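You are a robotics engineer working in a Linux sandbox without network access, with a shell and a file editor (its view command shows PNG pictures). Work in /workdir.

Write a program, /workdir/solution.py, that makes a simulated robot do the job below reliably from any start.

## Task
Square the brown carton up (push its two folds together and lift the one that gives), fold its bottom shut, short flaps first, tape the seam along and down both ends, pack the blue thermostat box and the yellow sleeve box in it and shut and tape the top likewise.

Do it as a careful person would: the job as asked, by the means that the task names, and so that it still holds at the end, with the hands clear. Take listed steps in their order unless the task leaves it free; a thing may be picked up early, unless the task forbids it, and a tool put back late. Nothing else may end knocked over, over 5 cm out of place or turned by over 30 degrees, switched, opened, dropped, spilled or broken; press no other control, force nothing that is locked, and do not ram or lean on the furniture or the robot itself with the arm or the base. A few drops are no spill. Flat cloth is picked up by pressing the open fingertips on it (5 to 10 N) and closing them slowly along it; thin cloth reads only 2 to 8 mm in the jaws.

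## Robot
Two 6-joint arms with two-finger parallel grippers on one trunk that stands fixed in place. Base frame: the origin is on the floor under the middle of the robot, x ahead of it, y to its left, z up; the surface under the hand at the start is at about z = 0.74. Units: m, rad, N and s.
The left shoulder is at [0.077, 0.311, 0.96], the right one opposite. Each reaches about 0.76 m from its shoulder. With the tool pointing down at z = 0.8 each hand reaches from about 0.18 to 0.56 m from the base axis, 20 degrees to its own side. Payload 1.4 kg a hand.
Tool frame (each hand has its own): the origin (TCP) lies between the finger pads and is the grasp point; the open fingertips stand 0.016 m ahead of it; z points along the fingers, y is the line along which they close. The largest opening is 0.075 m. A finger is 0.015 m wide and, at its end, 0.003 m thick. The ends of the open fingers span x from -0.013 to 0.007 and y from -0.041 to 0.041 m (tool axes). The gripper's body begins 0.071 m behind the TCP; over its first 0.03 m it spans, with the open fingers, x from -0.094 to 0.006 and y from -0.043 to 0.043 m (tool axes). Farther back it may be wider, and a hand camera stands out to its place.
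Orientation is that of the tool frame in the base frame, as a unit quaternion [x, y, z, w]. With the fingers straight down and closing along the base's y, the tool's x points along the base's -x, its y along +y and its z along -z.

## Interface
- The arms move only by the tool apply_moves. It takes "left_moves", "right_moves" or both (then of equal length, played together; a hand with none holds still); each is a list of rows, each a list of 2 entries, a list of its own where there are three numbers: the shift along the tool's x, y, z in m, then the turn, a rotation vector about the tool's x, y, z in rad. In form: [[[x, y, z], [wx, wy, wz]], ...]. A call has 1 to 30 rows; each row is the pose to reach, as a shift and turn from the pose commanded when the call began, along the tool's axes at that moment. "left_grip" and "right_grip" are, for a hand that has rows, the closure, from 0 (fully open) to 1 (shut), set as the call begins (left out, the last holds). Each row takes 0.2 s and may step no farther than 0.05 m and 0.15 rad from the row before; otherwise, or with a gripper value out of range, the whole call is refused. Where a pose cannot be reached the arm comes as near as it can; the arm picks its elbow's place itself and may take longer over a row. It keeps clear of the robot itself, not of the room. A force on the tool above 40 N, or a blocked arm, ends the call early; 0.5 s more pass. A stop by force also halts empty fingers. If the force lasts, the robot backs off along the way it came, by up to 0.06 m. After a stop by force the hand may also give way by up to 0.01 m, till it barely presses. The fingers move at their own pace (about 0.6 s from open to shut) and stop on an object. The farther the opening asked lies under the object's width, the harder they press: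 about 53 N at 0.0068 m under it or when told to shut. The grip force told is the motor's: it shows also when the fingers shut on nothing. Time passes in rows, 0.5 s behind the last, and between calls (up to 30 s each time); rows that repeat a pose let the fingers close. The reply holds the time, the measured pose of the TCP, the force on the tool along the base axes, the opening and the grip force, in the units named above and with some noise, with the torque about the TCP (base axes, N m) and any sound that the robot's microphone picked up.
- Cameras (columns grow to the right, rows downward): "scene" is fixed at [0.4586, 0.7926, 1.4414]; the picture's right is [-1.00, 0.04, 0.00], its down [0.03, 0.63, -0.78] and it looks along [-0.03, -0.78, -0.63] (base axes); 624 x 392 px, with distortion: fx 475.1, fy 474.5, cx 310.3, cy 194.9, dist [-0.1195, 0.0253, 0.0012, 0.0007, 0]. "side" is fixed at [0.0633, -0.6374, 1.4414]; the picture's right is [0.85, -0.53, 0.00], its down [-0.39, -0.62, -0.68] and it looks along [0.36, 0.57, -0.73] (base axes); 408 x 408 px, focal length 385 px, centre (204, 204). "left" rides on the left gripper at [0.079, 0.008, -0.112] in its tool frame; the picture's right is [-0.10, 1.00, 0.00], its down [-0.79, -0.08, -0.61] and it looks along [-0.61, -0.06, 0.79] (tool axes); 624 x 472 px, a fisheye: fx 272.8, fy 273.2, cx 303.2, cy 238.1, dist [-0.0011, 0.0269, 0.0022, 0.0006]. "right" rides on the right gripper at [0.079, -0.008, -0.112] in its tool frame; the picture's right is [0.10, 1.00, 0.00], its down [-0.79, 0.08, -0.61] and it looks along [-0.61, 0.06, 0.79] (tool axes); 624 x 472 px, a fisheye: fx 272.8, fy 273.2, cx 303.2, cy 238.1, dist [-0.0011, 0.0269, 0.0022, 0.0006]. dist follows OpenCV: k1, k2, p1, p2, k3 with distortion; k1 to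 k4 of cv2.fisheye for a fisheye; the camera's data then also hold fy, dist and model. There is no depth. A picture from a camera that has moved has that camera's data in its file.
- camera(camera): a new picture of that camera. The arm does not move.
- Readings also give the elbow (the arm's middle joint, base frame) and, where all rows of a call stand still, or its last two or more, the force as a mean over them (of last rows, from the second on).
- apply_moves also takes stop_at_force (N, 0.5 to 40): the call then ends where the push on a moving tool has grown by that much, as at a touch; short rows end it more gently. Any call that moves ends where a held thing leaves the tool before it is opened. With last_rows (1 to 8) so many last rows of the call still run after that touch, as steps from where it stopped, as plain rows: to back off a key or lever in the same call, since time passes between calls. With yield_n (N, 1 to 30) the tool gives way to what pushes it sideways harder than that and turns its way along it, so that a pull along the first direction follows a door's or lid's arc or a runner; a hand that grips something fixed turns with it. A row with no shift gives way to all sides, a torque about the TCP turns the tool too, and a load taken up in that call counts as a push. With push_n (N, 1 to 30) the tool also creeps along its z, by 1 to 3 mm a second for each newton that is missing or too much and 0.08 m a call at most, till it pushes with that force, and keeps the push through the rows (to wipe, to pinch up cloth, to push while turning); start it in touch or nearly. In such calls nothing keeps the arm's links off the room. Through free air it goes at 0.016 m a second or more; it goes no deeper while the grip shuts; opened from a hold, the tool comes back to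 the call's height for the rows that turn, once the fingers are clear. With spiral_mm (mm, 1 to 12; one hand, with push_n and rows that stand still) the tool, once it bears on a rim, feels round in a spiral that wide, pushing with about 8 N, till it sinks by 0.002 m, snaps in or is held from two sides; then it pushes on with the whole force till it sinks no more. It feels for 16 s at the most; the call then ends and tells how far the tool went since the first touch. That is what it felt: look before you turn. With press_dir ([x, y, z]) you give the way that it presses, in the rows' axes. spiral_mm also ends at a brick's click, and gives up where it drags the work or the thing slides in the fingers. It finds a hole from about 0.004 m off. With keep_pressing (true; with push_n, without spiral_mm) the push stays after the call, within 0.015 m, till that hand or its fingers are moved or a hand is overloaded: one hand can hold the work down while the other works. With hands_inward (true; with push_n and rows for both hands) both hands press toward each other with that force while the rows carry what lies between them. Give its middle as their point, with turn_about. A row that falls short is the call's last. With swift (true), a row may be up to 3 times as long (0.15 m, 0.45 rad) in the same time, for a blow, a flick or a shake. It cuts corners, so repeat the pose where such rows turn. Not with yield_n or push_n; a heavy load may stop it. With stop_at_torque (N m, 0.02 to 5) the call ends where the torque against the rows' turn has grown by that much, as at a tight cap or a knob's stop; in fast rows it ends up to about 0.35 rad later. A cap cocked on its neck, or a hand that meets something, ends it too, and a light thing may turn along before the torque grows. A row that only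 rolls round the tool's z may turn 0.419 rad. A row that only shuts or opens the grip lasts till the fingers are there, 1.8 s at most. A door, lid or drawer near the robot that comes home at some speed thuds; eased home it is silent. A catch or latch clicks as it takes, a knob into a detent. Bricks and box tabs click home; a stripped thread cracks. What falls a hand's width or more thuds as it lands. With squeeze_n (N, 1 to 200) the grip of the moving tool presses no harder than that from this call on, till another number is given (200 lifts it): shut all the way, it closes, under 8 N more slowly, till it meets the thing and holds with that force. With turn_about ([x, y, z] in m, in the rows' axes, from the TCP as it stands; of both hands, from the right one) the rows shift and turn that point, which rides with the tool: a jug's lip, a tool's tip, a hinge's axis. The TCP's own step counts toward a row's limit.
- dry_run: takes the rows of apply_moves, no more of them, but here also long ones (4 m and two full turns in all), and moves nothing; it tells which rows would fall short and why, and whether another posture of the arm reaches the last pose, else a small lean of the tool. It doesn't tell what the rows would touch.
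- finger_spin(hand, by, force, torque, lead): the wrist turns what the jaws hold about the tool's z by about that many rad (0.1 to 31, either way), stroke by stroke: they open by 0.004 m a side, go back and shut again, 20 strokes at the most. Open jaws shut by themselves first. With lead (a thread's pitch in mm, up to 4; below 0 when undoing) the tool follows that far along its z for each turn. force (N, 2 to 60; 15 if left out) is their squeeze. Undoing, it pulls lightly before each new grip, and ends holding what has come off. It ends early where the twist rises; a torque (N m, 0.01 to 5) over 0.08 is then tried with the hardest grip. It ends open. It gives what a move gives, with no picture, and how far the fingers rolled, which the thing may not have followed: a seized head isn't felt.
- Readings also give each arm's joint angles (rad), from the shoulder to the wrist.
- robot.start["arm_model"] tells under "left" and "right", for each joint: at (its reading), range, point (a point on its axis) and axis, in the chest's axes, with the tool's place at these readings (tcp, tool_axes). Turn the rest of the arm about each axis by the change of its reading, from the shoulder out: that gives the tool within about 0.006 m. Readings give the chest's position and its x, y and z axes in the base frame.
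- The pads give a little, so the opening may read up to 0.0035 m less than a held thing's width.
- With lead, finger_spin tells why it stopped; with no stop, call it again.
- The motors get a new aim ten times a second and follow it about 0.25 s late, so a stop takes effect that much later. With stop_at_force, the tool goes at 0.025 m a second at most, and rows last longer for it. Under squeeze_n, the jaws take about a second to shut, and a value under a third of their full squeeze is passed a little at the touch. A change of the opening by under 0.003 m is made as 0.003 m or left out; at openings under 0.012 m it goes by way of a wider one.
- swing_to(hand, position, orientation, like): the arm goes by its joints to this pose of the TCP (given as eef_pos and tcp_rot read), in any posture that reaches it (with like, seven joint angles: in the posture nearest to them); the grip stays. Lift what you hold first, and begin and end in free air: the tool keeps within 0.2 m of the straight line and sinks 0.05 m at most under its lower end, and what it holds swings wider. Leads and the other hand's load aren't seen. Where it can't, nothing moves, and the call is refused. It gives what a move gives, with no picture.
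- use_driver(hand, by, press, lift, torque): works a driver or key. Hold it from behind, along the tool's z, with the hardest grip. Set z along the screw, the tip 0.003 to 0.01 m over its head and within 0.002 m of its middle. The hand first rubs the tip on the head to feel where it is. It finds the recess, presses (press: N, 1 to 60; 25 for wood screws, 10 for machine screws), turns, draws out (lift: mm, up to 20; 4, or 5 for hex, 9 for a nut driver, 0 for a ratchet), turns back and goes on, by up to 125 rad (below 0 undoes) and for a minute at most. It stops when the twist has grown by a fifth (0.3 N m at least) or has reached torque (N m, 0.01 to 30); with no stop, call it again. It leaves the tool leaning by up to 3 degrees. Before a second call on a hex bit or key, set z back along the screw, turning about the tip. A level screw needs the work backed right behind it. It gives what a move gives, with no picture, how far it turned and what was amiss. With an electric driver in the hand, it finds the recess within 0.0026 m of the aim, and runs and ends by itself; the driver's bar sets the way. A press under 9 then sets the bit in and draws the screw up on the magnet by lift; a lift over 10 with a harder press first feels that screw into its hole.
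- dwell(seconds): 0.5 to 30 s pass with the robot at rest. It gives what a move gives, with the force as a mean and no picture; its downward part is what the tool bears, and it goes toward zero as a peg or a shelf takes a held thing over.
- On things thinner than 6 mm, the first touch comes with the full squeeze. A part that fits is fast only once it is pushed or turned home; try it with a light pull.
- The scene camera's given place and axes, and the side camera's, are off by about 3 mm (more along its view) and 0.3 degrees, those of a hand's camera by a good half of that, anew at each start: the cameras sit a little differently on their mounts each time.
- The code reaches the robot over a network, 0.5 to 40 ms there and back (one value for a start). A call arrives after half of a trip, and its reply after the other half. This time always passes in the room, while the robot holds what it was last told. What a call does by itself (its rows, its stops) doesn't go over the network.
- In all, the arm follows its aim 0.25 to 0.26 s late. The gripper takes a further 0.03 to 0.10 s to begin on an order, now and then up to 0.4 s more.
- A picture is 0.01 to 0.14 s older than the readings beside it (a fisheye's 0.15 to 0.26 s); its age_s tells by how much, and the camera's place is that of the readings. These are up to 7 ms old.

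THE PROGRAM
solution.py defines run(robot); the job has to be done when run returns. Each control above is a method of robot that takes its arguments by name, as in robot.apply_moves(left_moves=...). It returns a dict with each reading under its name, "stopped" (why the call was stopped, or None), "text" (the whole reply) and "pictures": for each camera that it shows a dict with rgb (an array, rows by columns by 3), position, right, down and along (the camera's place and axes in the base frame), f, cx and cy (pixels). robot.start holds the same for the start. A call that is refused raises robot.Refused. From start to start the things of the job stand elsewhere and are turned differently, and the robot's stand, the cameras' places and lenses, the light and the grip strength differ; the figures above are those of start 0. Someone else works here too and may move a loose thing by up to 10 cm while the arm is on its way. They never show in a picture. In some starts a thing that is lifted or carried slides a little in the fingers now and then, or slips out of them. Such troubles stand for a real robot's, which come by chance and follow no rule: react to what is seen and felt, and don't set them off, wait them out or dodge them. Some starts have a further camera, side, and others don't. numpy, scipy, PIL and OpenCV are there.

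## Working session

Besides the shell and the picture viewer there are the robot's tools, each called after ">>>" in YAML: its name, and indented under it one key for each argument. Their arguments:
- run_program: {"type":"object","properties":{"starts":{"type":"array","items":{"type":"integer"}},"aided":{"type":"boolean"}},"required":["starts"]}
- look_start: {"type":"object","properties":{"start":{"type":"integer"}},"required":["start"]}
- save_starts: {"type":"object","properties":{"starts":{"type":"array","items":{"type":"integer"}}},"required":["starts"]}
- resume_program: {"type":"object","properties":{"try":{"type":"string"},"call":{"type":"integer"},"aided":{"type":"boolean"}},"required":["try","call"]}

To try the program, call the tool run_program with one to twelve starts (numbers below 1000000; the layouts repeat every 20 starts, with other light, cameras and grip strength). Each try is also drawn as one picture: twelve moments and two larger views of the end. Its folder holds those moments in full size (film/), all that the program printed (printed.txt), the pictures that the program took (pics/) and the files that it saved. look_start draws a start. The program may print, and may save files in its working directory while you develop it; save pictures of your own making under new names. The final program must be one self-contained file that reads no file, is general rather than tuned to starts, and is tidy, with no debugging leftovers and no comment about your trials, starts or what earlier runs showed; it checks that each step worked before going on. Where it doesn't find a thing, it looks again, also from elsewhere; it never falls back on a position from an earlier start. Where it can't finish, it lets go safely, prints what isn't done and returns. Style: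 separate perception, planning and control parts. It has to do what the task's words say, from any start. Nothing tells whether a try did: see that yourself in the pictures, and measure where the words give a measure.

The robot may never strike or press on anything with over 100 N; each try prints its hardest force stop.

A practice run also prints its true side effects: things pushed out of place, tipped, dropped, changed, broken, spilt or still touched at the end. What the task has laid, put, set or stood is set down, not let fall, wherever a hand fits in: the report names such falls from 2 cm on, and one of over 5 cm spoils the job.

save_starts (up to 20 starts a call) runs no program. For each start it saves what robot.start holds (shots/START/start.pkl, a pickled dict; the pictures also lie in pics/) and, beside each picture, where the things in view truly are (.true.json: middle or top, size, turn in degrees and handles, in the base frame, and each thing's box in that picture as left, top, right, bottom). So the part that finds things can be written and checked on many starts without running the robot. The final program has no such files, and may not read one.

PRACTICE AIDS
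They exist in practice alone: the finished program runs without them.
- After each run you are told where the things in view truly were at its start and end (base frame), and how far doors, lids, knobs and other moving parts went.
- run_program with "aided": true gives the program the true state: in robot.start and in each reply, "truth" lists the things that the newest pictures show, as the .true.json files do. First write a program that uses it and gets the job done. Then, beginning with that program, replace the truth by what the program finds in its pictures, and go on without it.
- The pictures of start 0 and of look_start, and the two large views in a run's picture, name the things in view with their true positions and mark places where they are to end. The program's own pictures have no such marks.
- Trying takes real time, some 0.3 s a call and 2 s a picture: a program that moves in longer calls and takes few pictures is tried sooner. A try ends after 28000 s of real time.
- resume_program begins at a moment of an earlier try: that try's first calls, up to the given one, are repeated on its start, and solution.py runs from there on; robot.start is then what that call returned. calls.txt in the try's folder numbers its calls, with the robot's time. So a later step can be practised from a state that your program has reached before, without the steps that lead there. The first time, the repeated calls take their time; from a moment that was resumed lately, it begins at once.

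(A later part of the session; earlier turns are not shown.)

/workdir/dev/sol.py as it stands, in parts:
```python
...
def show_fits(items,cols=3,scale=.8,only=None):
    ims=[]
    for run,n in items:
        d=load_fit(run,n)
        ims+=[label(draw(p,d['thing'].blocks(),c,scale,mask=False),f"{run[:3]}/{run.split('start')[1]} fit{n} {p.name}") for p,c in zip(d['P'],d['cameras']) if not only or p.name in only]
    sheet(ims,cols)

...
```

```bash
cd /workdir && cat src/c_see.py; cat dev/sp; cat src/z_dev.py
```

```text
# ---------------------------------------------------------------------------------------------
# Perception
# ---------------------------------------------------------------------------------------------

def ramp(value, low, high):
    return np.clip((value - low) / (high - low), 0, 1)


def smooth(image, sigma):
    return cv2.GaussianBlur(image, (0, 0), sigma)


def lookup(image, uv):
    """An image's values at pixel positions (..., 2), interpolated; 0 outside of it."""
    flat = np.asarray(uv, np.float32).reshape(-1, 2)
    count = len(flat)
    flat = np.pad(flat, ((0, -count % 256 + 256), (0, 0))).reshape(-1, 256, 2)
    values = cv2.remap(image, flat, None, cv2.INTER_LINEAR)
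    return values.ravel()[:count].reshape(np.shape(uv)[:-1])


def cast(origin, rays, blocks):
    """How far each ray runs to the first block; infinity where it meets none."""
    reach = np.full(rays.shape[:-1], np.inf)
    for block in blocks:
        local = rays @ block.pose.R + 1e-12
        middle = ((block.pose.p - origin) @ block.pose.R) / local
        half = block.half / np.abs(local)
        enter, leave = (middle - half).max(axis=-1), (middle + half).min(axis=-1)
        reach = np.where((enter < leave) & (enter > 0), np.minimum(reach, enter), reach)
    return reach


FINGER_HULL = np.array([
    (x, y, z) for x, thickness, z in ((0.007, 0.003, 0.016), (-0.01, 0.003, 0.016),
                                      (0.007, 0.02, -0.03), (0.007, 0.032, -0.06),
                                      (0.007, 0.032, -0.075), (-0.094, 0.032, -0.055))
    for y in (0, thickness)])
HOUSING_HULL = np.array([(x, y, z) for x in (0.012, -0.094) for y in (-0.05, 0.05)
                         for z in (-0.066, -0.11, -0.2)])


class Picture:
    """A picture with its lens, the camera's pose and how well that is known (m, degrees).

    'spheres' (centres, radii) and 'screens' (blocks) are what may stand in the way of the view.
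    """

    def __init__(self, name, data, camera, doubt, spheres):
        self.name, self.camera, self.doubt = name, camera, doubt
        self.spheres, self.screens = spheres, []
        self.data = data #dev
        self.fisheye = data.get("model") == "fisheye"
        self.focal = np.array([data["f"], data.get("fy") or data["f"]], float)
        self.middle = np.array([data["cx"], data["cy"]], float)
        self.dist = np.zeros(5) if data.get("dist") is None else np.array(data["dist"], float)
        self.rgb = smooth(np.asarray(data["rgb"], np.float32), 0.6)
        rows, columns = np.indices(self.rgb.shape[:2])
        self.usable = np.ones(rows.shape, np.float32)
        if self.fisheye:
            self.usable[np.hypot(columns - self.middle[0], rows - self.middle[1]) > 305] = 0
        self.maps = {}
        self._balance()

    def _balance(self):
        """Colour as warmth (red over blue) and greenness, both nought for the picture's greys."""
        r, g, b = np.log(np.moveaxis(self.rgb, -1, 0) + 4)
        warm, green = r - b, g - (r + b) / 2
        self.light = self.rgb.max(axis=-1)
        grey = (np.abs(warm) < 0.25) & (np.abs(green) < 0.06) & (np.abs(self.light - 140) < 100)
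        if grey.sum() > 2000:
            warm, green = warm - np.median(warm[grey]), green - np.median(green[grey])
        self.warm, self.green = warm, green

    def hide(self, points, border=5):
        """Marks the outline round these points as not to be used."""
        outline = cv2.convexHull(self.project(points).round().astype(np.int32))
        cv2.fillConvexPoly(self.usable, outline, 0)
        cv2.polylines(self.usable, [outline], True, 0, 2 * border)

    def hide_gripper(self, tool, opening):
        self.hide(tool @ HOUSING_HULL)
        for side in (1, -1):
            self.hide(tool @ ((FINGER_HULL + Y * opening / 2) * [1, side, 1]))

    def project(self, points, camera=None):
        camera = camera or self.camera
        x, y, z = np.moveaxis((points - camera.p) @ camera.R, -1, 0)
        k = self.dist
        if self.fisheye:
            radius = np.hypot(x, y) + 1e-12
            angle = np.minimum(np.arctan2(radius, z), 1.6)
            scale = angle * np.polyval([*k[3::-1], 1], angle ** 2) / radius
            return self.middle + self.focal * np.stack([x * scale, y * scale], axis=-1)
        x, y = x / np.maximum(z, 1e-3), y / np.maximum(z, 1e-3)
        return self.middle + self.focal * self._distort(np.stack([x, y], axis=-1))

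    def _distort(self, xy):
        k, (x, y) = self.dist, np.moveaxis(xy, -1, 0)
        r2 = np.minimum(x * x + y * y, 1.2)
        gain = 1 + r2 * (k[0] + r2 * (k[1] + r2 * k[4]))
        return np.stack([x * gain + 2 * k[2] * x * y + k[3] * (r2 + 2 * x * x),
                         y * gain + k[2] * (r2 + 2 * y * y) + 2 * k[3] * x * y], axis=-1)

    def rays(self, uv, camera=None):
        seen = (np.asarray(uv, float) - self.middle) / self.focal
        if self.fisheye:
            angle = radius = np.linalg.norm(seen, axis=-1, keepdims=True) + 1e-12
            for _ in range(6):
                angle = radius / np.polyval([*self.dist[3::-1], 1], angle ** 2)
            local = np.concatenate([seen / radius * np.sin(angle), np.cos(angle)], axis=-1)
        else:
            xy = seen
            for _ in range(8):
                xy = xy + seen - self._distort(xy)
            local = unit(np.concatenate([xy, np.ones_like(xy[..., :1])], axis=-1))
        return local @ (camera or self.camera).R.T

    def clear_view(self, points, camera=None):
        """Whether these points are in the picture with nothing before them."""
        camera = camera or self.camera
        distance = np.linalg.norm(points - camera.p, axis=-1)
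        rays = unit(points - camera.p)
        clear = lookup(self.usable, self.project(points, camera)) > 0.99
        clear &= cast(camera.p, rays, [SHELF, MAST] + self.screens) > distance
        centres, radii = self.spheres[0] - camera.p, self.spheres[1] + 0.008
        along = rays @ centres.T
        hit = ((centres ** 2).sum(axis=-1) - along ** 2 < radii ** 2) & (along > 0)
        return clear & ~(hit & (along < distance[..., None] + radii)).any(axis=-1)

    def on_level(self, uv, height):
        """Where the rays through these pixels meet a level plane, 2 m away at the most."""
        rays = self.rays(uv)
        drop = np.maximum(self.camera.p[2] - height, 0.05)
        reach = np.minimum(drop / np.maximum(-rays[..., 2], 1e-3), 2)
        return self.camera.p + rays * reach[..., None]

    def evidence(self, colour):
        """For each pixel 1 if it has the colour, -1 if not, 0 if it shows something known."""
        rows, columns = np.indices(self.usable.shape)[:, 2::4, 2::4]
        clear = self.clear_view(self.on_level(np.stack([columns, rows], axis=-1), TABLE))
        return (2 * self.map(colour) - 1) * cv2.resize(np.float32(clear), self.usable.shape[::-1])

    def map(self, colour):
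        """For each pixel, how much it looks like this colour, from 0 to 1."""
        if colour not in self.maps:
            self.maps[colour] = COLOURS[colour](self).astype(np.float32)
        return self.maps[colour]


def camera_pose(data):
    return Pose(data["position"], frame(data["along"], data["right"]))


class Eyes:
    """Takes pictures and knows where their cameras are."""

    def __init__(self, robot, body):
        self.robot, self.body = robot, body
        pictures = robot.start["pictures"]
        self.mounts = {hand: body.readings[hand].inv() @ camera_pose(pictures[hand])
                       for hand in HANDS}
        self.fixed = [name for name in pictures if name not in HANDS]

    def take(self, *names):
        return [self.develop(name, self.robot.camera(camera=name)["pictures"][name])
                for name in names]

    def develop(self, name, data):
        body = self.body
        spheres = [np.concatenate(part)
                   for part in zip(*[body.spheres(hand) for hand in HANDS if hand != name])]
        if name not in HANDS:
            return Picture(name, data, camera_pose(data), (0.003, 0.3), spheres)
        arm, mount = body.arms[name], self.mounts[name]
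        q = IDEAL[name].joints(camera_pose(data) @ mount.inv())
        bent = arm.give * arm.torques(q, body.loads[name])
        doubt = (0.005, 3.0) if arm is IDEAL[name] else (0.004, 0.8) if bent.any() else (0.002, 0.4)
        picture = Picture(name, data, arm.camera(q - bent, mount), doubt, spheres)
        picture.hide_gripper(arm.tool(q - bent), body.opening[name])
        picture.joints, picture.mount = q, mount
        return picture


def card_colour(p):
    return ramp(p.warm, 0.17, 0.37) * ramp(np.abs(p.green - 0.045), 0.2, 0.12)


def red_colour(p):
    return ramp(-p.green, 0.1, 0.26) * ramp(p.warm, 0.15, 0.3)


def filled(colour):
    """A colour map with the white labels inside its patches filled in."""
    mask = cv2.dilate((colour > 0.5).astype(np.uint8), np.ones((3, 3)))
    hulls = np.zeros_like(mask)
    for contour in cv2.findContours(mask, cv2.RETR_EXTERNAL, cv2.CHAIN_APPROX_SIMPLE)[0]:
        cv2.fillConvexPoly(hulls, cv2.convexHull(contour), 1)
    return np.maximum(colour, cv2.erode(hulls, np.ones((3, 3))))


def blue_colour(p):
    return filled(ramp(-p.warm, 0.18, 0.45) * ramp(np.abs(p.green), 0.25, 0.15) * (p.light > 30))


def yellow_colour(p):
    """Where the picture is overexposed, only a slight lack of blue tells yellow from white."""
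    plain = ramp(p.warm, 0.18, 0.45) * ramp(p.green / np.maximum(p.warm, 0.3), 0.2, 0.27)
    bleached = ramp(p.rgb[..., 1], 228, 244) * ramp(p.green + p.warm / 2, 0.05, 0.14)
    return filled(np.maximum(plain, bleached))


COLOURS = {"card": card_colour, "red": red_colour, "blue": blue_colour, "yellow": yellow_colour}
EDGE_SPACING = 7.0


def outline(picture, camera, blocks):
    """Samples of the blocks' common outline: block numbers, points in the blocks' own frames,
    and the directions, square to the line of sight, that lead out of the outline."""
    numbers, spots, outward = [], [], []
    for number, block in enumerate(blocks):
        eye = block.pose.inv() @ camera.p
        for axis in range(3):
            i, j = (axis + 1) % 3, (axis + 2) % 3
            for a, b in ((1, 1), (1, -1), (-1, 1), (-1, -1)):
                if (a * eye[i] > block.half[i]) == (b * eye[j] > block.half[j]):
                    continue
                middle, along = np.zeros(3), np.eye(3)[axis]
                middle[[i, j]] = a * block.half[i], b * block.half[j]
                ends = unit([middle - eye + along * block.half[axis] * s for s in (1, -1)])
                count = int(np.linalg.norm(ends[0] - ends[1]) * picture.focal[0] / EDGE_SPACING)
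                normal = unit(np.cross(along, middle - eye))
                normal = block.pose.R @ normal * np.sign(normal @ middle)
                for share in (np.arange(count) + 0.5) / max(count, 1):
                    numbers.append(number)
                    spots.append(middle + along * block.half[axis] * (2 * share - 1))
                    outward.append(normal)
    numbers, spots = np.array(numbers, int), np.reshape(spots, (-1, 3))
    outward = np.reshape(outward, (-1, 3))
    points = place_spots(blocks, numbers, spots)
    keep = picture.clear_view(points, camera)
    for pixels in (0.2, 3.0):
        beside = unit(points - camera.p) + outward * pixels / picture.focal[0]
        keep &= np.isinf(cast(camera.p, beside, blocks))
    return numbers[keep], spots[keep], outward[keep]


def place_spots(blocks, numbers, spots):
    origins = np.array([block.pose.p for block in blocks])[numbers]
    rotations = np.array([block.pose.R for block in blocks])[numbers]
    return origins + np.einsum("nij,nj->ni", rotations, spots)


def find_edges(picture, camera, colour, points, outward, reach):
    """Looks along the outward directions for where the colour ends. Returns the normals, in the
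    camera's frame, of the planes of sight through the edges, and which of them were found."""
    depth = 4
    steps = np.arange(-reach - depth, reach + depth + 1) / picture.focal[0]
    sight = unit(points - camera.p)
    uv = picture.project(camera.p + sight[:, None] + outward[:, None] * steps[:, None], camera)
    profile, usable = lookup(picture.map(colour), uv), lookup(picture.usable, uv) > 0.99
    windows = np.lib.stride_tricks.sliding_window_view(profile, 2 * depth + 1, axis=1)
    whole = np.lib.stride_tricks.sliding_window_view(usable, 2 * depth + 1, axis=1).all(axis=-1)
    drop = (windows[..., :depth].mean(axis=-1) - windows[..., depth + 1:].mean(axis=-1)) * whole
    offsets = np.arange(-reach, reach + 1)
    best = np.argmax(drop - 0.25 * np.abs(offsets) / reach, axis=1)
    rows = np.arange(len(best))
    window = windows[rows, best]
    inner, outer = window[:, :2].mean(axis=1), window[:, -2:].mean(axis=1)
    share = np.clip((window - outer[:, None]) / np.maximum(inner - outer, 0.2)[:, None], 0, 1)
    angle = (offsets[best] + share.sum(axis=1) - depth - 0.5) / picture.focal[0]
    return unit(outward - sight * angle[:, None]) @ camera.R, drop[rows, best] > 0.5


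class Fit:
    """Fits a thing's outline to pictures. 'doubts' names the measures that may change, and by how
    much; each camera may shift within its own doubt.

    Afterward: thing, cameras, errors (of the measures), for each picture the edge samples that are
    'seen' and that 'match' an edge of the thing's colour, and the 'quality', their ratio over all.
    """

    EDGE_NOISE = 2.5
    further_doubts = ()

    def __init__(self, thing, doubts, pictures, reaches=(16, 10, 6, 4)):
        self.guess, self.names, self.pictures = thing, list(doubts), pictures
        self.scale = np.concatenate([list(doubts.values()), self.further_doubts]
                                    + [np.repeat(p.doubt, 3) for p in pictures])
        state = np.zeros(len(self.scale))
        for reach in reaches:
            edges = self._measure(state, reach)
            state = self._solve(state, edges, reach)
        self.thing, self.cameras = self._thing(state), self._cameras(state)
        errors = np.sqrt(np.diag(np.linalg.inv(self.information))) * self.scale
        self.errors = dict(zip(self.names, errors))
        misses = self._misses(self.thing.blocks(), self.cameras, edges)
        self.match = np.array([(np.abs(miss) < 2.5).sum() for miss in misses])
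        self.quality = self.match.sum() / max(self.seen.sum(), 1)

    def _thing(self, state):
        return self.guess.but(**{name: getattr(self.guess, name) + change
                                 for name, change in zip(self.names, state * self.scale)})

    def _mounted_cameras(self, further):
        return [picture.camera for picture in self.pictures]

    def _cameras(self, state):
        further, shifts = np.split((state * self.scale)[len(self.names):],
                                   [len(self.further_doubts)])
        return [nudged(camera, shift)
                for camera, shift in zip(self._mounted_cameras(further), shifts.reshape(-1, 6))]

    def _measure(self, state, reach):
        blocks, edges, seen = self._thing(state).blocks(), [], []
        for picture, camera in zip(self.pictures, self._cameras(state)):
            numbers, spots, outward = outline(picture, camera, blocks)
            points = place_spots(blocks, numbers, spots)
            planes, found = find_edges(picture, camera, self.guess.colour, points, outward, reach)
            edges.append((numbers[found], spots[found], planes[found]))
            seen.append(len(found))
        self.seen = np.array(seen)
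        return edges

    def _misses(self, blocks, cameras, edges):
        """For each picture, how many pixels each sample lies off its edge."""
        misses = []
        for picture, camera, (numbers, spots, planes) in zip(self.pictures, cameras, edges):
            sights = unit(place_spots(blocks, numbers, spots) - camera.p) @ camera.R
            misses.append((sights * planes).sum(axis=1) * picture.focal[0])
        return misses

    def _solve(self, state, edges, reach):
        blocks, cameras = self._thing(state).blocks(), self._cameras(state)
        misses, slopes = np.concatenate(self._misses(blocks, cameras, edges)), []
        for k, varied in enumerate(state + np.eye(len(state)) * 0.01):
            scene = (self._thing(varied).blocks(), cameras) if k < len(self.names) else (
                blocks, self._cameras(varied))
            slopes.append((np.concatenate(self._misses(*scene, edges)) - misses) / 0.01)
        slopes, change = np.array(slopes), np.zeros(len(state))
        for width in np.geomspace(2 * reach, max(reach / 3, 1.5), 8):
            weights = 1 / (1 + ((misses + change @ slopes) / width) ** 2) ** 2
            weighted = slopes * weights / self.EDGE_NOISE ** 2
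            self.information = weighted @ slopes.T + np.eye(len(state))
            change = -np.linalg.solve(self.information, weighted @ misses + state)
        return state + change


class Calibration(Fit):
    """A fit that also finds one arm's errors, from its camera's pictures in several postures.
    Afterward 'arm' is the arm as it truly stands."""

    further_doubts = ARM_DOUBTS

    def __init__(self, hand, thing, doubts, pictures):
        self.hand = hand
        super().__init__(thing, doubts, pictures, (44, 30, 18, 10, 6, 4))

    def _mounted_cameras(self, further):
        self.arm = Arm(self.hand, further)
        return [self.arm.camera(p.joints, p.mount) if p.name == self.hand else p.camera
                for p in self.pictures]


def search(thing, pictures, distance=np.inf, turn=180.0):
    """Finds where on the table, within a distance and a turn of its present place, the thing best
    covers pixels of its colour. Returns it and the share of its probes that agree, per picture."""
    points, signs = thing.probes()
    maps = [picture.evidence(thing.colour) for picture in pictures]
    rng = np.random.default_rng(0)

    def offsets(yaws):
        return points @ np.swapaxes(rz(yaws), -1, -2) + Z * (TABLE + thing.z)

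    def allowed(places):
        x, y, yaw = places.T
        return places[(np.hypot(x - thing.x, y - thing.y) <= distance) & (np.abs(x - 0.52) < 0.36)
                      & (np.abs(y + 0.2) < 0.62) & (np.abs(wrap(yaw - thing.yaw)) <= turn)]

    def agreement(places):
        world = offsets(places[:, 2]) + (places * [1, 1, 0])[:, None]
        return np.array([(lookup(evidence, picture.project(world)) * signs).mean(axis=1)
                         for picture, evidence in zip(pictures, maps)])

    places = [np.array([[thing.x, thing.y, thing.yaw]])]
    for picture, evidence in zip(pictures, maps):
        pixels = np.argwhere(evidence > 0.3)[:, ::-1]
        if len(pixels):
            yaws = thing.yaw + rng.uniform(-turn, turn, 8000)
            picks = rng.choice(np.flatnonzero(signs > 0), len(yaws))
            probes = offsets(yaws)[np.arange(len(yaws)), picks]
            spots = picture.on_level(rng.choice(pixels, len(yaws)), probes[:, 2]) - probes
            places.append(allowed(np.column_stack([spots[:, :2], yaws]))[:700])
    places = np.vstack(places)
    for spread in (1, 0.6, 0.3, 0.15):
        best = places[np.argsort(-agreement(places).sum(axis=0))[:int(60 * spread)]]
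        scatter = rng.normal(size=(500, 3)) * spread * [0.015, 0.015, 8]
        places = np.vstack([best, allowed(rng.choice(best, 500) + scatter)])
    scores = agreement(places)
    best = np.argmax(scores.sum(axis=0))
    return thing.but(**dict(zip(("x", "y", "yaw"), places[best]))), scores[:, best]


def tape_contrast(carton, pictures, tail):
    """How much more orange than the card beside it the tape's track looks, at stations along the
    seam and so far down both ends. It is minus infinity where no picture shows a station."""
    ends = [((0, side * (LENGTH / 2 + CARD), -depth), side * Y)
            for side, depth in product((-1, 1), np.linspace(0.012, tail, 3))]
    seam = [((0, y, CARD / 2), Z) for y in np.linspace(-0.095, 0.095, 11)]
    stations, normals = np.swapaxes(ends + seam, 0, 1)
    rim, best = carton.rim, -np.inf
    for picture, side in product(pictures, (1, -1)):
        tape, card = (rim @ (stations + side * across * X) for across in (0.01, 0.045))
        facing = (unit(picture.camera.p - tape) @ rim.R * normals).sum(axis=1) > 0.4
        seen = facing & picture.clear_view(tape) & picture.clear_view(card)
        warmth = lookup(smooth(picture.warm, 1.2), picture.project(np.array([tape, card])))
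        best = np.maximum(best, np.where(seen, warmth[0] - warmth[1], -np.inf))
    return best
#!/bin/bash
rm -f /workdir/v/a.png; ( echo "exec(open('/workdir/dev/sol.py').read())"; cat ) > /tmp/s2.py; OMP_NUM_THREADS=1 python3 /tmp/s2.py "$@"


# ---- development harness
import pickle as _pk, time as _time, traceback as _tb, os as _os
np.set_printoptions(precision=3, suppress=True, linewidth=170, legacy='1.25')
_LOG = open('log.txt', 'w'); _JL = open('joints.txt', 'w'); _D = dict(k=0, truth={}, fresh=set(), t0=_time.time(), nfit=0, clock=0)
def log(*a): print(*[round(x, 3) if isinstance(x, float) else x for x in a], file=_LOG, flush=True)
class _Robot:
    def __init__(s, r): s._r = r; s.Refused = r.Refused; s.start = r.start; _note(r.start)
    def __getattr__(s, name):
        def call(**a):
            _D['k'] += 1; r = getattr(s._r, name)(**a)
            if name != 'camera': _D['fresh'] = set(); _D['clock'] = r.get('clock', 0)
            else: r['pictures'][a['camera']]['call'] = _D['k']
            _note(r); return r
        return call
def _note(r):
    for t in r.get('truth') or []:
        n = t['name'].replace('brown carton ', ''); _D['truth'][n] = t; _D['fresh'].add(n)
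def log_move(body, rows, r):
    o = f" [{_D['k']}] t={r.get('clock', 0):.0f}"
    for h in rows:
        a, m = body.aims[h], body.readings[h]
        if h + '_moment' in r and 'mock' not in _os.getcwd(): print(_D['k'], int(h == 'right'), int(bool(body.carried[h])), *IDEAL[h].joints(a), *body.q[h], *r[h + '_wrist_force'], *r[h + '_moment'], file=_JL, flush=True)
        o += f" {h[0]} {body.pose(h).p} e{np.round((m.p - a.p) * 1e3)} {a.apart(m)[1]:.1f}d F{np.round(r[h + '_wrist_force'])} w{body.opening[h]:.3f}"
    log(o)
    extra = [l for l in r['text'].split('\n') if l and not l.startswith(('clock', 'left_', 'right_', 'chest', 'left joints', 'right joints', 'stops so far'))]
    if extra: log('   TEXT', str(extra)[:200])
def _true(thing):
    T, F = _D['truth'], _D['fresh']
    if thing.name != 'carton':
        n = 'red tape gun' if thing.name == 'tape gun' else thing.name
        if n not in F: return ''
        t = T[n]; c = thing.base @ (Z * t['size'][2] / 2); o = f"err {np.round((c - t['centre']) * 1e3)} yaw {wrap(thing.base.yaw - t['yaw'], 180):.1f} tilt {t['tilt']}"
        if 'handles' in t: o += f" handle {np.round((thing.base @ [-.0933, -.017, .029] - t['handles'][0]) * 1e3)}"
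        return o
    W = {k: w.p for k, (_, w) in thing.walls().items()}; o = ''
    for n in ('brown carton', 'back wall', 'left wall', 'right wall'):
        if n in F:
            c = np.array(T[n]['centre']); k = min(W, key=lambda k: np.linalg.norm(W[k] - c)); o += f" {k[0]}{np.round((W[k] - c) * 1e3).astype(int)}"
    return o + ' | ' + ' '.join('%s=%.0f' % (''.join(w[0] for w in k.split()), T[k]['now']) for k in sorted(F) if 'now' in T[k] and (abs(T[k]['now']) > 4 and k not in ('back wall', 'right wall')))
def tell(tag='', cam='scene'):
    if 'mock' in _os.getcwd(): return
    _D['robot'].camera(camera=cam); T, F = _D['truth'], _D['fresh']; c = T.get('brown carton', {}) if 'brown carton' in F else {}
    log(f"T [{_D['k']}] {tag}", c.get('centre'), c.get('yaw'), c.get('tilt'), ' '.join('%s=%.0f' % (''.join(w[0] for w in k.split()), T[k]['now']) for k in sorted(F) if 'now' in T[k] and (abs(T[k]['now']) > 2.5 and k not in ('back wall',))))
def tell_gun(carton, stage):
    if 'mock' in _os.getcwd(): return
    tell(stage); T = _D['truth']; t = T['red tape gun']
    if 'red tape gun' not in _D['fresh']: return
    c = np.array(t['centre']); d = c - t['handles'][0]; Q = Q0 = carton.rim.R @ rx(-stage[2]) @ NOSE_DOWN
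    for _ in range(3): Q = from_rotvec(np.cross(unit(Q @ [.0933, .017, 0]), unit(d))) @ Q
    w = [np.array(T[k]['centre']) for k in ('left wall', 'right wall')]; m = carton.rim.inv() @ np.mean(w, axis=0)
    log('   roller', np.round((carton.rim.inv() @ (c + Q @ [.1415, -.05, 0])) * 1e3), 'tilt', np.round(carton.rim.R.T @ to_rotvec(Q @ Q0.T) / DEG, 1), 'carton', np.round((m + Z * HEIGHT / 2) * 1e3))
def log_fit(fit):
    t = fit.thing; _D['nfit'] += 1
    log(f"# [{_D['k']}] fit{_D['nfit']} {t.name[:6]} q={fit.quality:.2f}", ' '.join(f"{p.name[:2]}{m}/{s}" for p, m, s in zip(fit.pictures, fit.match, fit.seen)),
        ' '.join(f"{k}={getattr(t, k):.3f}" if k in 'xyz' else f"{k}={getattr(t, k):.0f}" for k in fit.names), f"sd{max(fit.errors.get('x', 0), fit.errors.get('y', 0)) * 1e3:.1f}", _true(t))
    pics = [dict(name=p.name, data={k: v for k, v in p.data.items() if k != 'rgb'}, camera=p.camera, doubt=p.doubt, spheres=p.spheres, screens=p.screens, usable=np.packbits(p.usable > .5)) for p in fit.pictures]
    _dump(dict(thing=t, guess=fit.guess, doubts=dict(zip(fit.names, fit.scale)), pics=pics, cameras=fit.cameras, truth={k: _D['truth'][k] for k in _D['fresh']}), 'fit%d.pkl' % _D['nfit'])
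class _P(_pk.Pickler):
    def persistent_id(s, o):
        if isinstance(o, _Robot): return 'robot'
        if isinstance(o, type) and globals().get(o.__name__) is o and o.__module__ == Pose.__module__: return o.__name__
        if o is IDEAL['left']: return 'left'
        if o is IDEAL['right']: return 'right'
class _U(_pk.Unpickler):
    def persistent_load(s, n): return _D.get('robot') if n == 'robot' else IDEAL[n] if n in IDEAL else globals()[n]
def _dump(o, f):
    with open(f, 'wb') as h: _P(h).dump(o)
STEPS = sum(JOB.values(), [])
def run(robot):
    robot = _D['robot'] = _Robot(robot); first = 0
    if RESUME:
        r = robot._r.dwell(seconds=0.5); q = np.delete(r['left_joint angles'] + r['right_joint angles'], [2, 9]); first = RESUME[1]
        cell, _D['k'], _D['truth'] = min((_U(open('/workdir/runs/%s/step%d.pkl' % (d, first), 'rb')).load() for d in RESUME[0]),
                                         key=lambda c: np.abs(np.r_[c[0].body.q['left'], c[0].body.q['right']] - q).sum()); _D['k'] += 1
        cell.__dict__ = {**Cell(_pk.load(open('/workdir/shots/0/start.pkl', 'rb')) and type('R', (), dict(start=_pk.load(open('/workdir/shots/0/start.pkl', 'rb'))))).__dict__, **cell.__dict__}
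        cell.body.robot = cell.eyes.robot = robot
    else: cell = Cell(robot)
    for i, step in enumerate(STEPS + [None]):
        if i < first: continue
        _dump((cell, _D['k'], _D['truth']), 'step%d.pkl' % i)
        log(f"== step {i} {getattr(step, '__name__', 'end')} at call {_D['k']} t={_D['clock']:.0f} real={_time.time() - _D['t0']:.0f}")
        if step is None or i == LAST: break
        try: do_step(cell, step) if 'do_step' in globals() else step(cell)
        except Exception as e:
            log('!!', repr(e), '' if isinstance(e, Trouble) else _tb.format_exc()); print('failed in', step.__name__, repr(e)[:100]); 'mock' in _os.getcwd() or give_up(cell); break
    if 'mock' not in _os.getcwd():
        for c in ('scene', 'left', 'right'): robot.camera(camera=c)
```

```bash
cd /workdir && cat dev/sol.py | head -80; grep -n "INJECT\|!!\|tape g" runs/129_start6016/log.txt | tail -40 | cut -c1-220
```

```text
# loads the built solution for offline use:  exec(open('/workdir/dev/sol.py').read())
import os,pickle,glob,json,time
os.makedirs('/tmp/w',exist_ok=True); os.chdir('/tmp/w')
exec(compile(open('/workdir/solution.py').read(),'/workdir/solution.py','exec'))
_s=open('/workdir/dev/lib.py').read(); exec(_s[_s.index('def rq('):])
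def log(*a): print(*a)
def load(f): return _U(open(f,'rb')).load()
def load_fit(run,n):
    d=load(f'/workdir/runs/{run}/fit{n}.pkl'); P=[]
    for m in d['pics']:
        k=m['data'].get('call',0); C=[int(l.split()[0]) for l in open(f'/workdir/runs/{run}/calls.txt') if l.strip().endswith('camera')]; F=sorted(glob.glob(f'/workdir/runs/{run}/pics/*.png'),key=lambda x:int(x.split('/')[-1].split('_')[0]))
        f=F[len(F)-(len(C)-C.index(k))]; assert f.endswith(m['name']+'.png'),(f,k)
        p=Picture(m['name'],dict(m['data'],rgb=cv2.imread(f)[:,:,::-1]),m['camera'],m['doubt'],m['spheres']); p.screens=m['screens']; p.usable=np.unpackbits(m['usable'])[:p.usable.size].reshape(p.usable.shape).astype(np.float32); P.append(p)
    d['P']=P; return d
def show_fits(items,cols=3,scale=.8,only=None):
    ims=[]
    for run,n in items:
        d=load_fit(run,n)
        ims+=[label(draw(p,d['thing'].blocks(),c,scale,mask=False),f"{run[:3]}/{run.split('start')[1]} fit{n} {p.name}") for p,c in zip(d['P'],d['cameras']) if not only or p.name in only]
    sheet(ims,cols)

def why(rooms, ways):
    B=[]
    for h,way in ways.items():
        r=rooms[h]; q=np.array([r.arm.joints(p) for p in way]); M=np.minimum(q-JOINT_LOW,JOINT_HIGH-q); i,j=np.unravel_index(M.argmin(),M.shape)
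        C,R=r.arm.spheres(q,r.tool_spheres); B.append((C,R)); o=f'{h}: margin {M.min():.2f} (pose {i} joint {j})'
        G={'shelf':SHELF.distance(C)-R,'table':C[...,2]-TABLE+.025-R}
        Ci,Ri=r.true_and_reckoned(q)[1]; G['mastI']=MAST_ZONE.distance(Ci)-Ri; G['shelfI']=SHELF.distance(Ci)-Ri
        if r.blocks: G['blocks']=np.min([b.distance(C) for b in r.blocks],axis=0)-R
        for n,g in G.items(): i,j=np.unravel_index(g.argmin(),g.shape); o+=f' {n} {g.min():.3f} (p{i} s{j})'
        print(o)
    if len(B)==2:
        (a,ra),(b,rb)=B; d=np.linalg.norm(a[:,:,None]-b[:,None],axis=-1)-ra[:,None]-rb; print('arms %.3f'%d.min(),np.unravel_index(d.argmin(),d.shape))

def tape_why(cell,carton):
    held = Gun(origin=Pose()).at(WORKING_GRASP.inv())
    rooms = {"left": cell.room("left", ["carton"], 0.0, alone=True), "right": cell.room("right", ["carton"], 0.022, held, alone=True)}
    first = roller_way(carton, held, [WAITING, ONTO_FIRST_END[0], FIRST_HALF[-2]])
    last = roller_way(carton, held, [*SECOND_HALF[:2], SECOND_HALF[4], SECOND_HALF[-1], *CUTTING, *LEAVING])
    left = [holding(carton, 0.075)] + [holding(carton, 0)] * 2 + [keeping(carton, 0)] * len(last)
    why(rooms, {"left": left, "right": first + last})
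    q={h:np.array([rooms[h].arm.joints(p) for p in w]) for h,w in {"left": left, "right": first + last}.items()}
    print('  between',rooms['left'].gap_to(q['left'],rooms['right'],q['right']))
def pic(run,k):
    C=[int(l.split()[0]) for l in open(f'/workdir/runs/{run}/calls.txt') if l.strip().endswith('camera')]; F=sorted(glob.glob(f'/workdir/runs/{run}/pics/*.png'),key=lambda x:int(x.split('/')[-1].split('_')[0]))
    return F[len(F)-(len(C)-C.index(k))]
566:!! overlook [(0.72, -0.54, -187, array([0.29, 0.  , 0.  , 0.  , 0.3 , 0.  ])), (0.69, -0.57, -193, array([ 0.27, -0.04,  0.  ,  0.  ,  0.27,  0.  ])), (0.69, -0.57, -182, array([ 0.23, -0.04,  0.  ,  0.  ,  0.23,  0.
568:# [585] fit97 tape g q=0.54 ri24/44 sc10/14 si3/11 x=0.624 y=-0.534 yaw=-205 sd5.0 err [30. -7.  2.] yaw -3.2 tilt 176 handle [42. 20.  8.]
570:# [589] fit98 tape g q=0.45 ri19/42 ri20/49 sc10/14 si3/11 x=0.628 y=-0.538 yaw=-204 sd4.2 err [ 34. -11.   2.] yaw -2.1 tilt 176 handle [46. 17.  8.]
572:# [593] fit99 tape g q=0.42 ri19/42 ri19/49 ri19/49 sc10/14 si3/11 x=0.629 y=-0.539 yaw=-204 sd3.2 err [ 35. -12.   2.] yaw -2.0 tilt 176 handle [47. 16.  8.]
573:!! retry the tape gun is not to be seen
577:# [599] fit100 tape g q=0.10 ri0/2 sc0/4 si2/14 x=0.688 y=-0.327 yaw=71 sd19.4 err [ 94. 200.   2.] yaw -87.1 tilt 176 handle [ -0. 157.   8.]
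580:# [605] fit101 tape g q=0.75 ri0/0 le10/15 ri0/0 sc8/8 si12/17 x=0.601 y=-0.523 yaw=-205 sd6.4 err [7. 4. 2.] yaw -3.4 tilt 176 handle [19. 30.  8.]
584:# [612] fit102 tape g q=0.22 ri0/0 le2/11 ri0/0 le3/6 ri0/2 sc3/7 si0/11 x=0.723 y=-0.437 yaw=59 sd13.5 err [129.  90.   2.] yaw 80.9 tilt 176 handle [16. 52.  8.]
590:!! overlook [(0.72, -0.54, -186, array([0.29, 0.  , 0.  , 0.  , 0.3 , 0.  ])), (0.69, -0.57, -193, array([ 0.27, -0.04,  0.  ,  0.  ,  0.27,  0.  ])), (0.6, -0.53, -204, array([ 0.18, -0.  ,  0.  ,  0.08,  0.19, -0. 
592:# [627] fit103 tape g q=0.68 ri35/52 sc10/14 si13/19 x=0.597 y=-0.520 yaw=-205 sd4.4 err [3. 7. 2.] yaw -2.8 tilt 176 handle [15. 34.  8.]
593:# [629] fit104 tape g q=0.70 sc10/14 ri36/52 x=0.596 y=-0.520 yaw=-205 sd4.5 err [2. 7. 2.] yaw -2.8 tilt 176 handle [13. 35.  8.]
594:choose reach the tape gun  0.029
597:# [633] fit105 tape g q=0.55 sc3/4 ri32/60 x=0.593 y=-0.525 yaw=-220 sd2.7 err [-9.  7.  0.] yaw -2.3 tilt 180 handle [11. 31.  0.]
599:# [637] fit106 tape g q=0.53 ri48/91 sc5/7 si0/2 x=0.601 y=-0.527 yaw=-220 sd2.9 err [-3.  7.  2.] yaw -1.8 tilt 176 handle [18. 32.  8.]
601:# [641] fit107 tape g q=0.65 ri54/91 ri43/59 sc5/8 si0/0 x=0.602 y=-0.528 yaw=-221 sd2.5 err [-2.  6.  2.] yaw -2.7 tilt 176 handle [18. 29.  8.]
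602:choose reach the tape gun  0.029
604:# [644] fit108 tape g q=0.25 sc2/6 ri6/26 x=0.698 y=-0.618 yaw=-232 sd7.5 err [ 63. -74.   0.] yaw -4.2 tilt 180 handle [ 85. -56.   0.]
606:# [648] fit109 tape g q=0.53 ri44/84 sc4/6 si0/0 x=0.627 y=-0.529 yaw=-231 sd5.9 err [-11.  18.   2.] yaw -2.5 tilt 176 handle [13. 38.  8.]
608:# [652] fit110 tape g q=0.73 ri58/83 ri52/68 sc4/6 si0/0 x=0.636 y=-0.541 yaw=-231 sd2.4 err [-2.  6.  2.] yaw -2.3 tilt 176 handle [22. 26.  8.]
609:choose reach the tape gun  0.03
611:# [655] fit111 tape g q=0.64 sc2/2 ri40/64 x=0.649 y=-0.514 yaw=-232 sd2.5 err [-3.  9.  0.] yaw -0.6 tilt 179 handle [22. 31.  2.]
612:choose reach the tape gun  0.017
614:# [658] fit112 tape g q=0.59 sc2/2 ri11/20 x=0.676 y=-0.510 yaw=-235 sd8.0 err [ 11. -12.   0.] yaw -0.8 tilt 180 handle [37.  7.  0.]
617:# [663] fit113 tape g q=0.69 ri44/60 sc2/4 si3/7 x=0.665 y=-0.498 yaw=-230 sd4.4 err [-0.  0.  0.] yaw 4.5 tilt 180 handle [31. 25.  0.]
618:choose reach the tape gun  -0.002
619:!! retry the tape gun does not stay in its place
622:# [667] fit114 tape g q=0.68 sc2/6 ri44/62 x=0.664 y=-0.498 yaw=-229 sd4.9 err [-1. -0.  0.] yaw 4.6 tilt 180 handle [31. 25.  0.]
623:choose reach the tape gun  -0.002
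626:# [671] fit115 tape g q=0.00 sc0/2 ri0/18 x=0.664 y=-0.498 yaw=-229 sd20.0 err [-7.  1.  0.] yaw 19.6 tilt 179 handle [50. 34.  1.]
628:# [675] fit116 tape g q=0.67 ri18/27 sc2/4 si2/2 x=0.668 y=-0.499 yaw=-248 sd5.6 err [-2.  2.  2.] yaw 1.1 tilt 176 handle [31. 15.  8.]
629:!! retry the arms have no room to reach the tape gun
632:# [679] fit117 tape g q=0.77 sc2/4 ri21/26 x=0.670 y=-0.497 yaw=-251 sd4.3 err [0. 4. 2.] yaw -1.6 tilt 176 handle [29. 14.  8.]
633:!! retry the arms have no room to reach the tape gun
636:# [683] fit118 tape g q=0.69 sc2/4 ri18/25 x=0.672 y=-0.497 yaw=-252 sd4.1 err [2. 4. 2.] yaw -3.1 tilt 176 handle [29. 14.  8.]
637:!! retry the arms have no room to reach the tape gun
640:# [687] fit119 tape g q=0.70 sc2/4 ri17/23 x=0.672 y=-0.497 yaw=-252 sd4.3 err [2. 4. 2.] yaw -2.9 tilt 176 handle [29. 14.  8.]
641:!! retry the arms have no room to reach the tape gun
644:# [691] fit120 tape g q=0.66 sc2/4 ri17/25 x=0.671 y=-0.496 yaw=-252 sd4.3 err [1. 5. 2.] yaw -3.1 tilt 176 handle [27. 14.  8.]
645:!! retry the arms have no room to reach the tape gun
646:!! Trouble('the arms have no room to reach the tape gun') 
```

```bash
cd /workdir && dev/sp <<'E'
show_fits([('129_start6016',103),('129_start6016',107),('129_start6005',60)])
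E
python3 -c "
from PIL import Image; print(Image.open('/workdir/v/a.png').size)"
```

```text
(1497, 1134)
```

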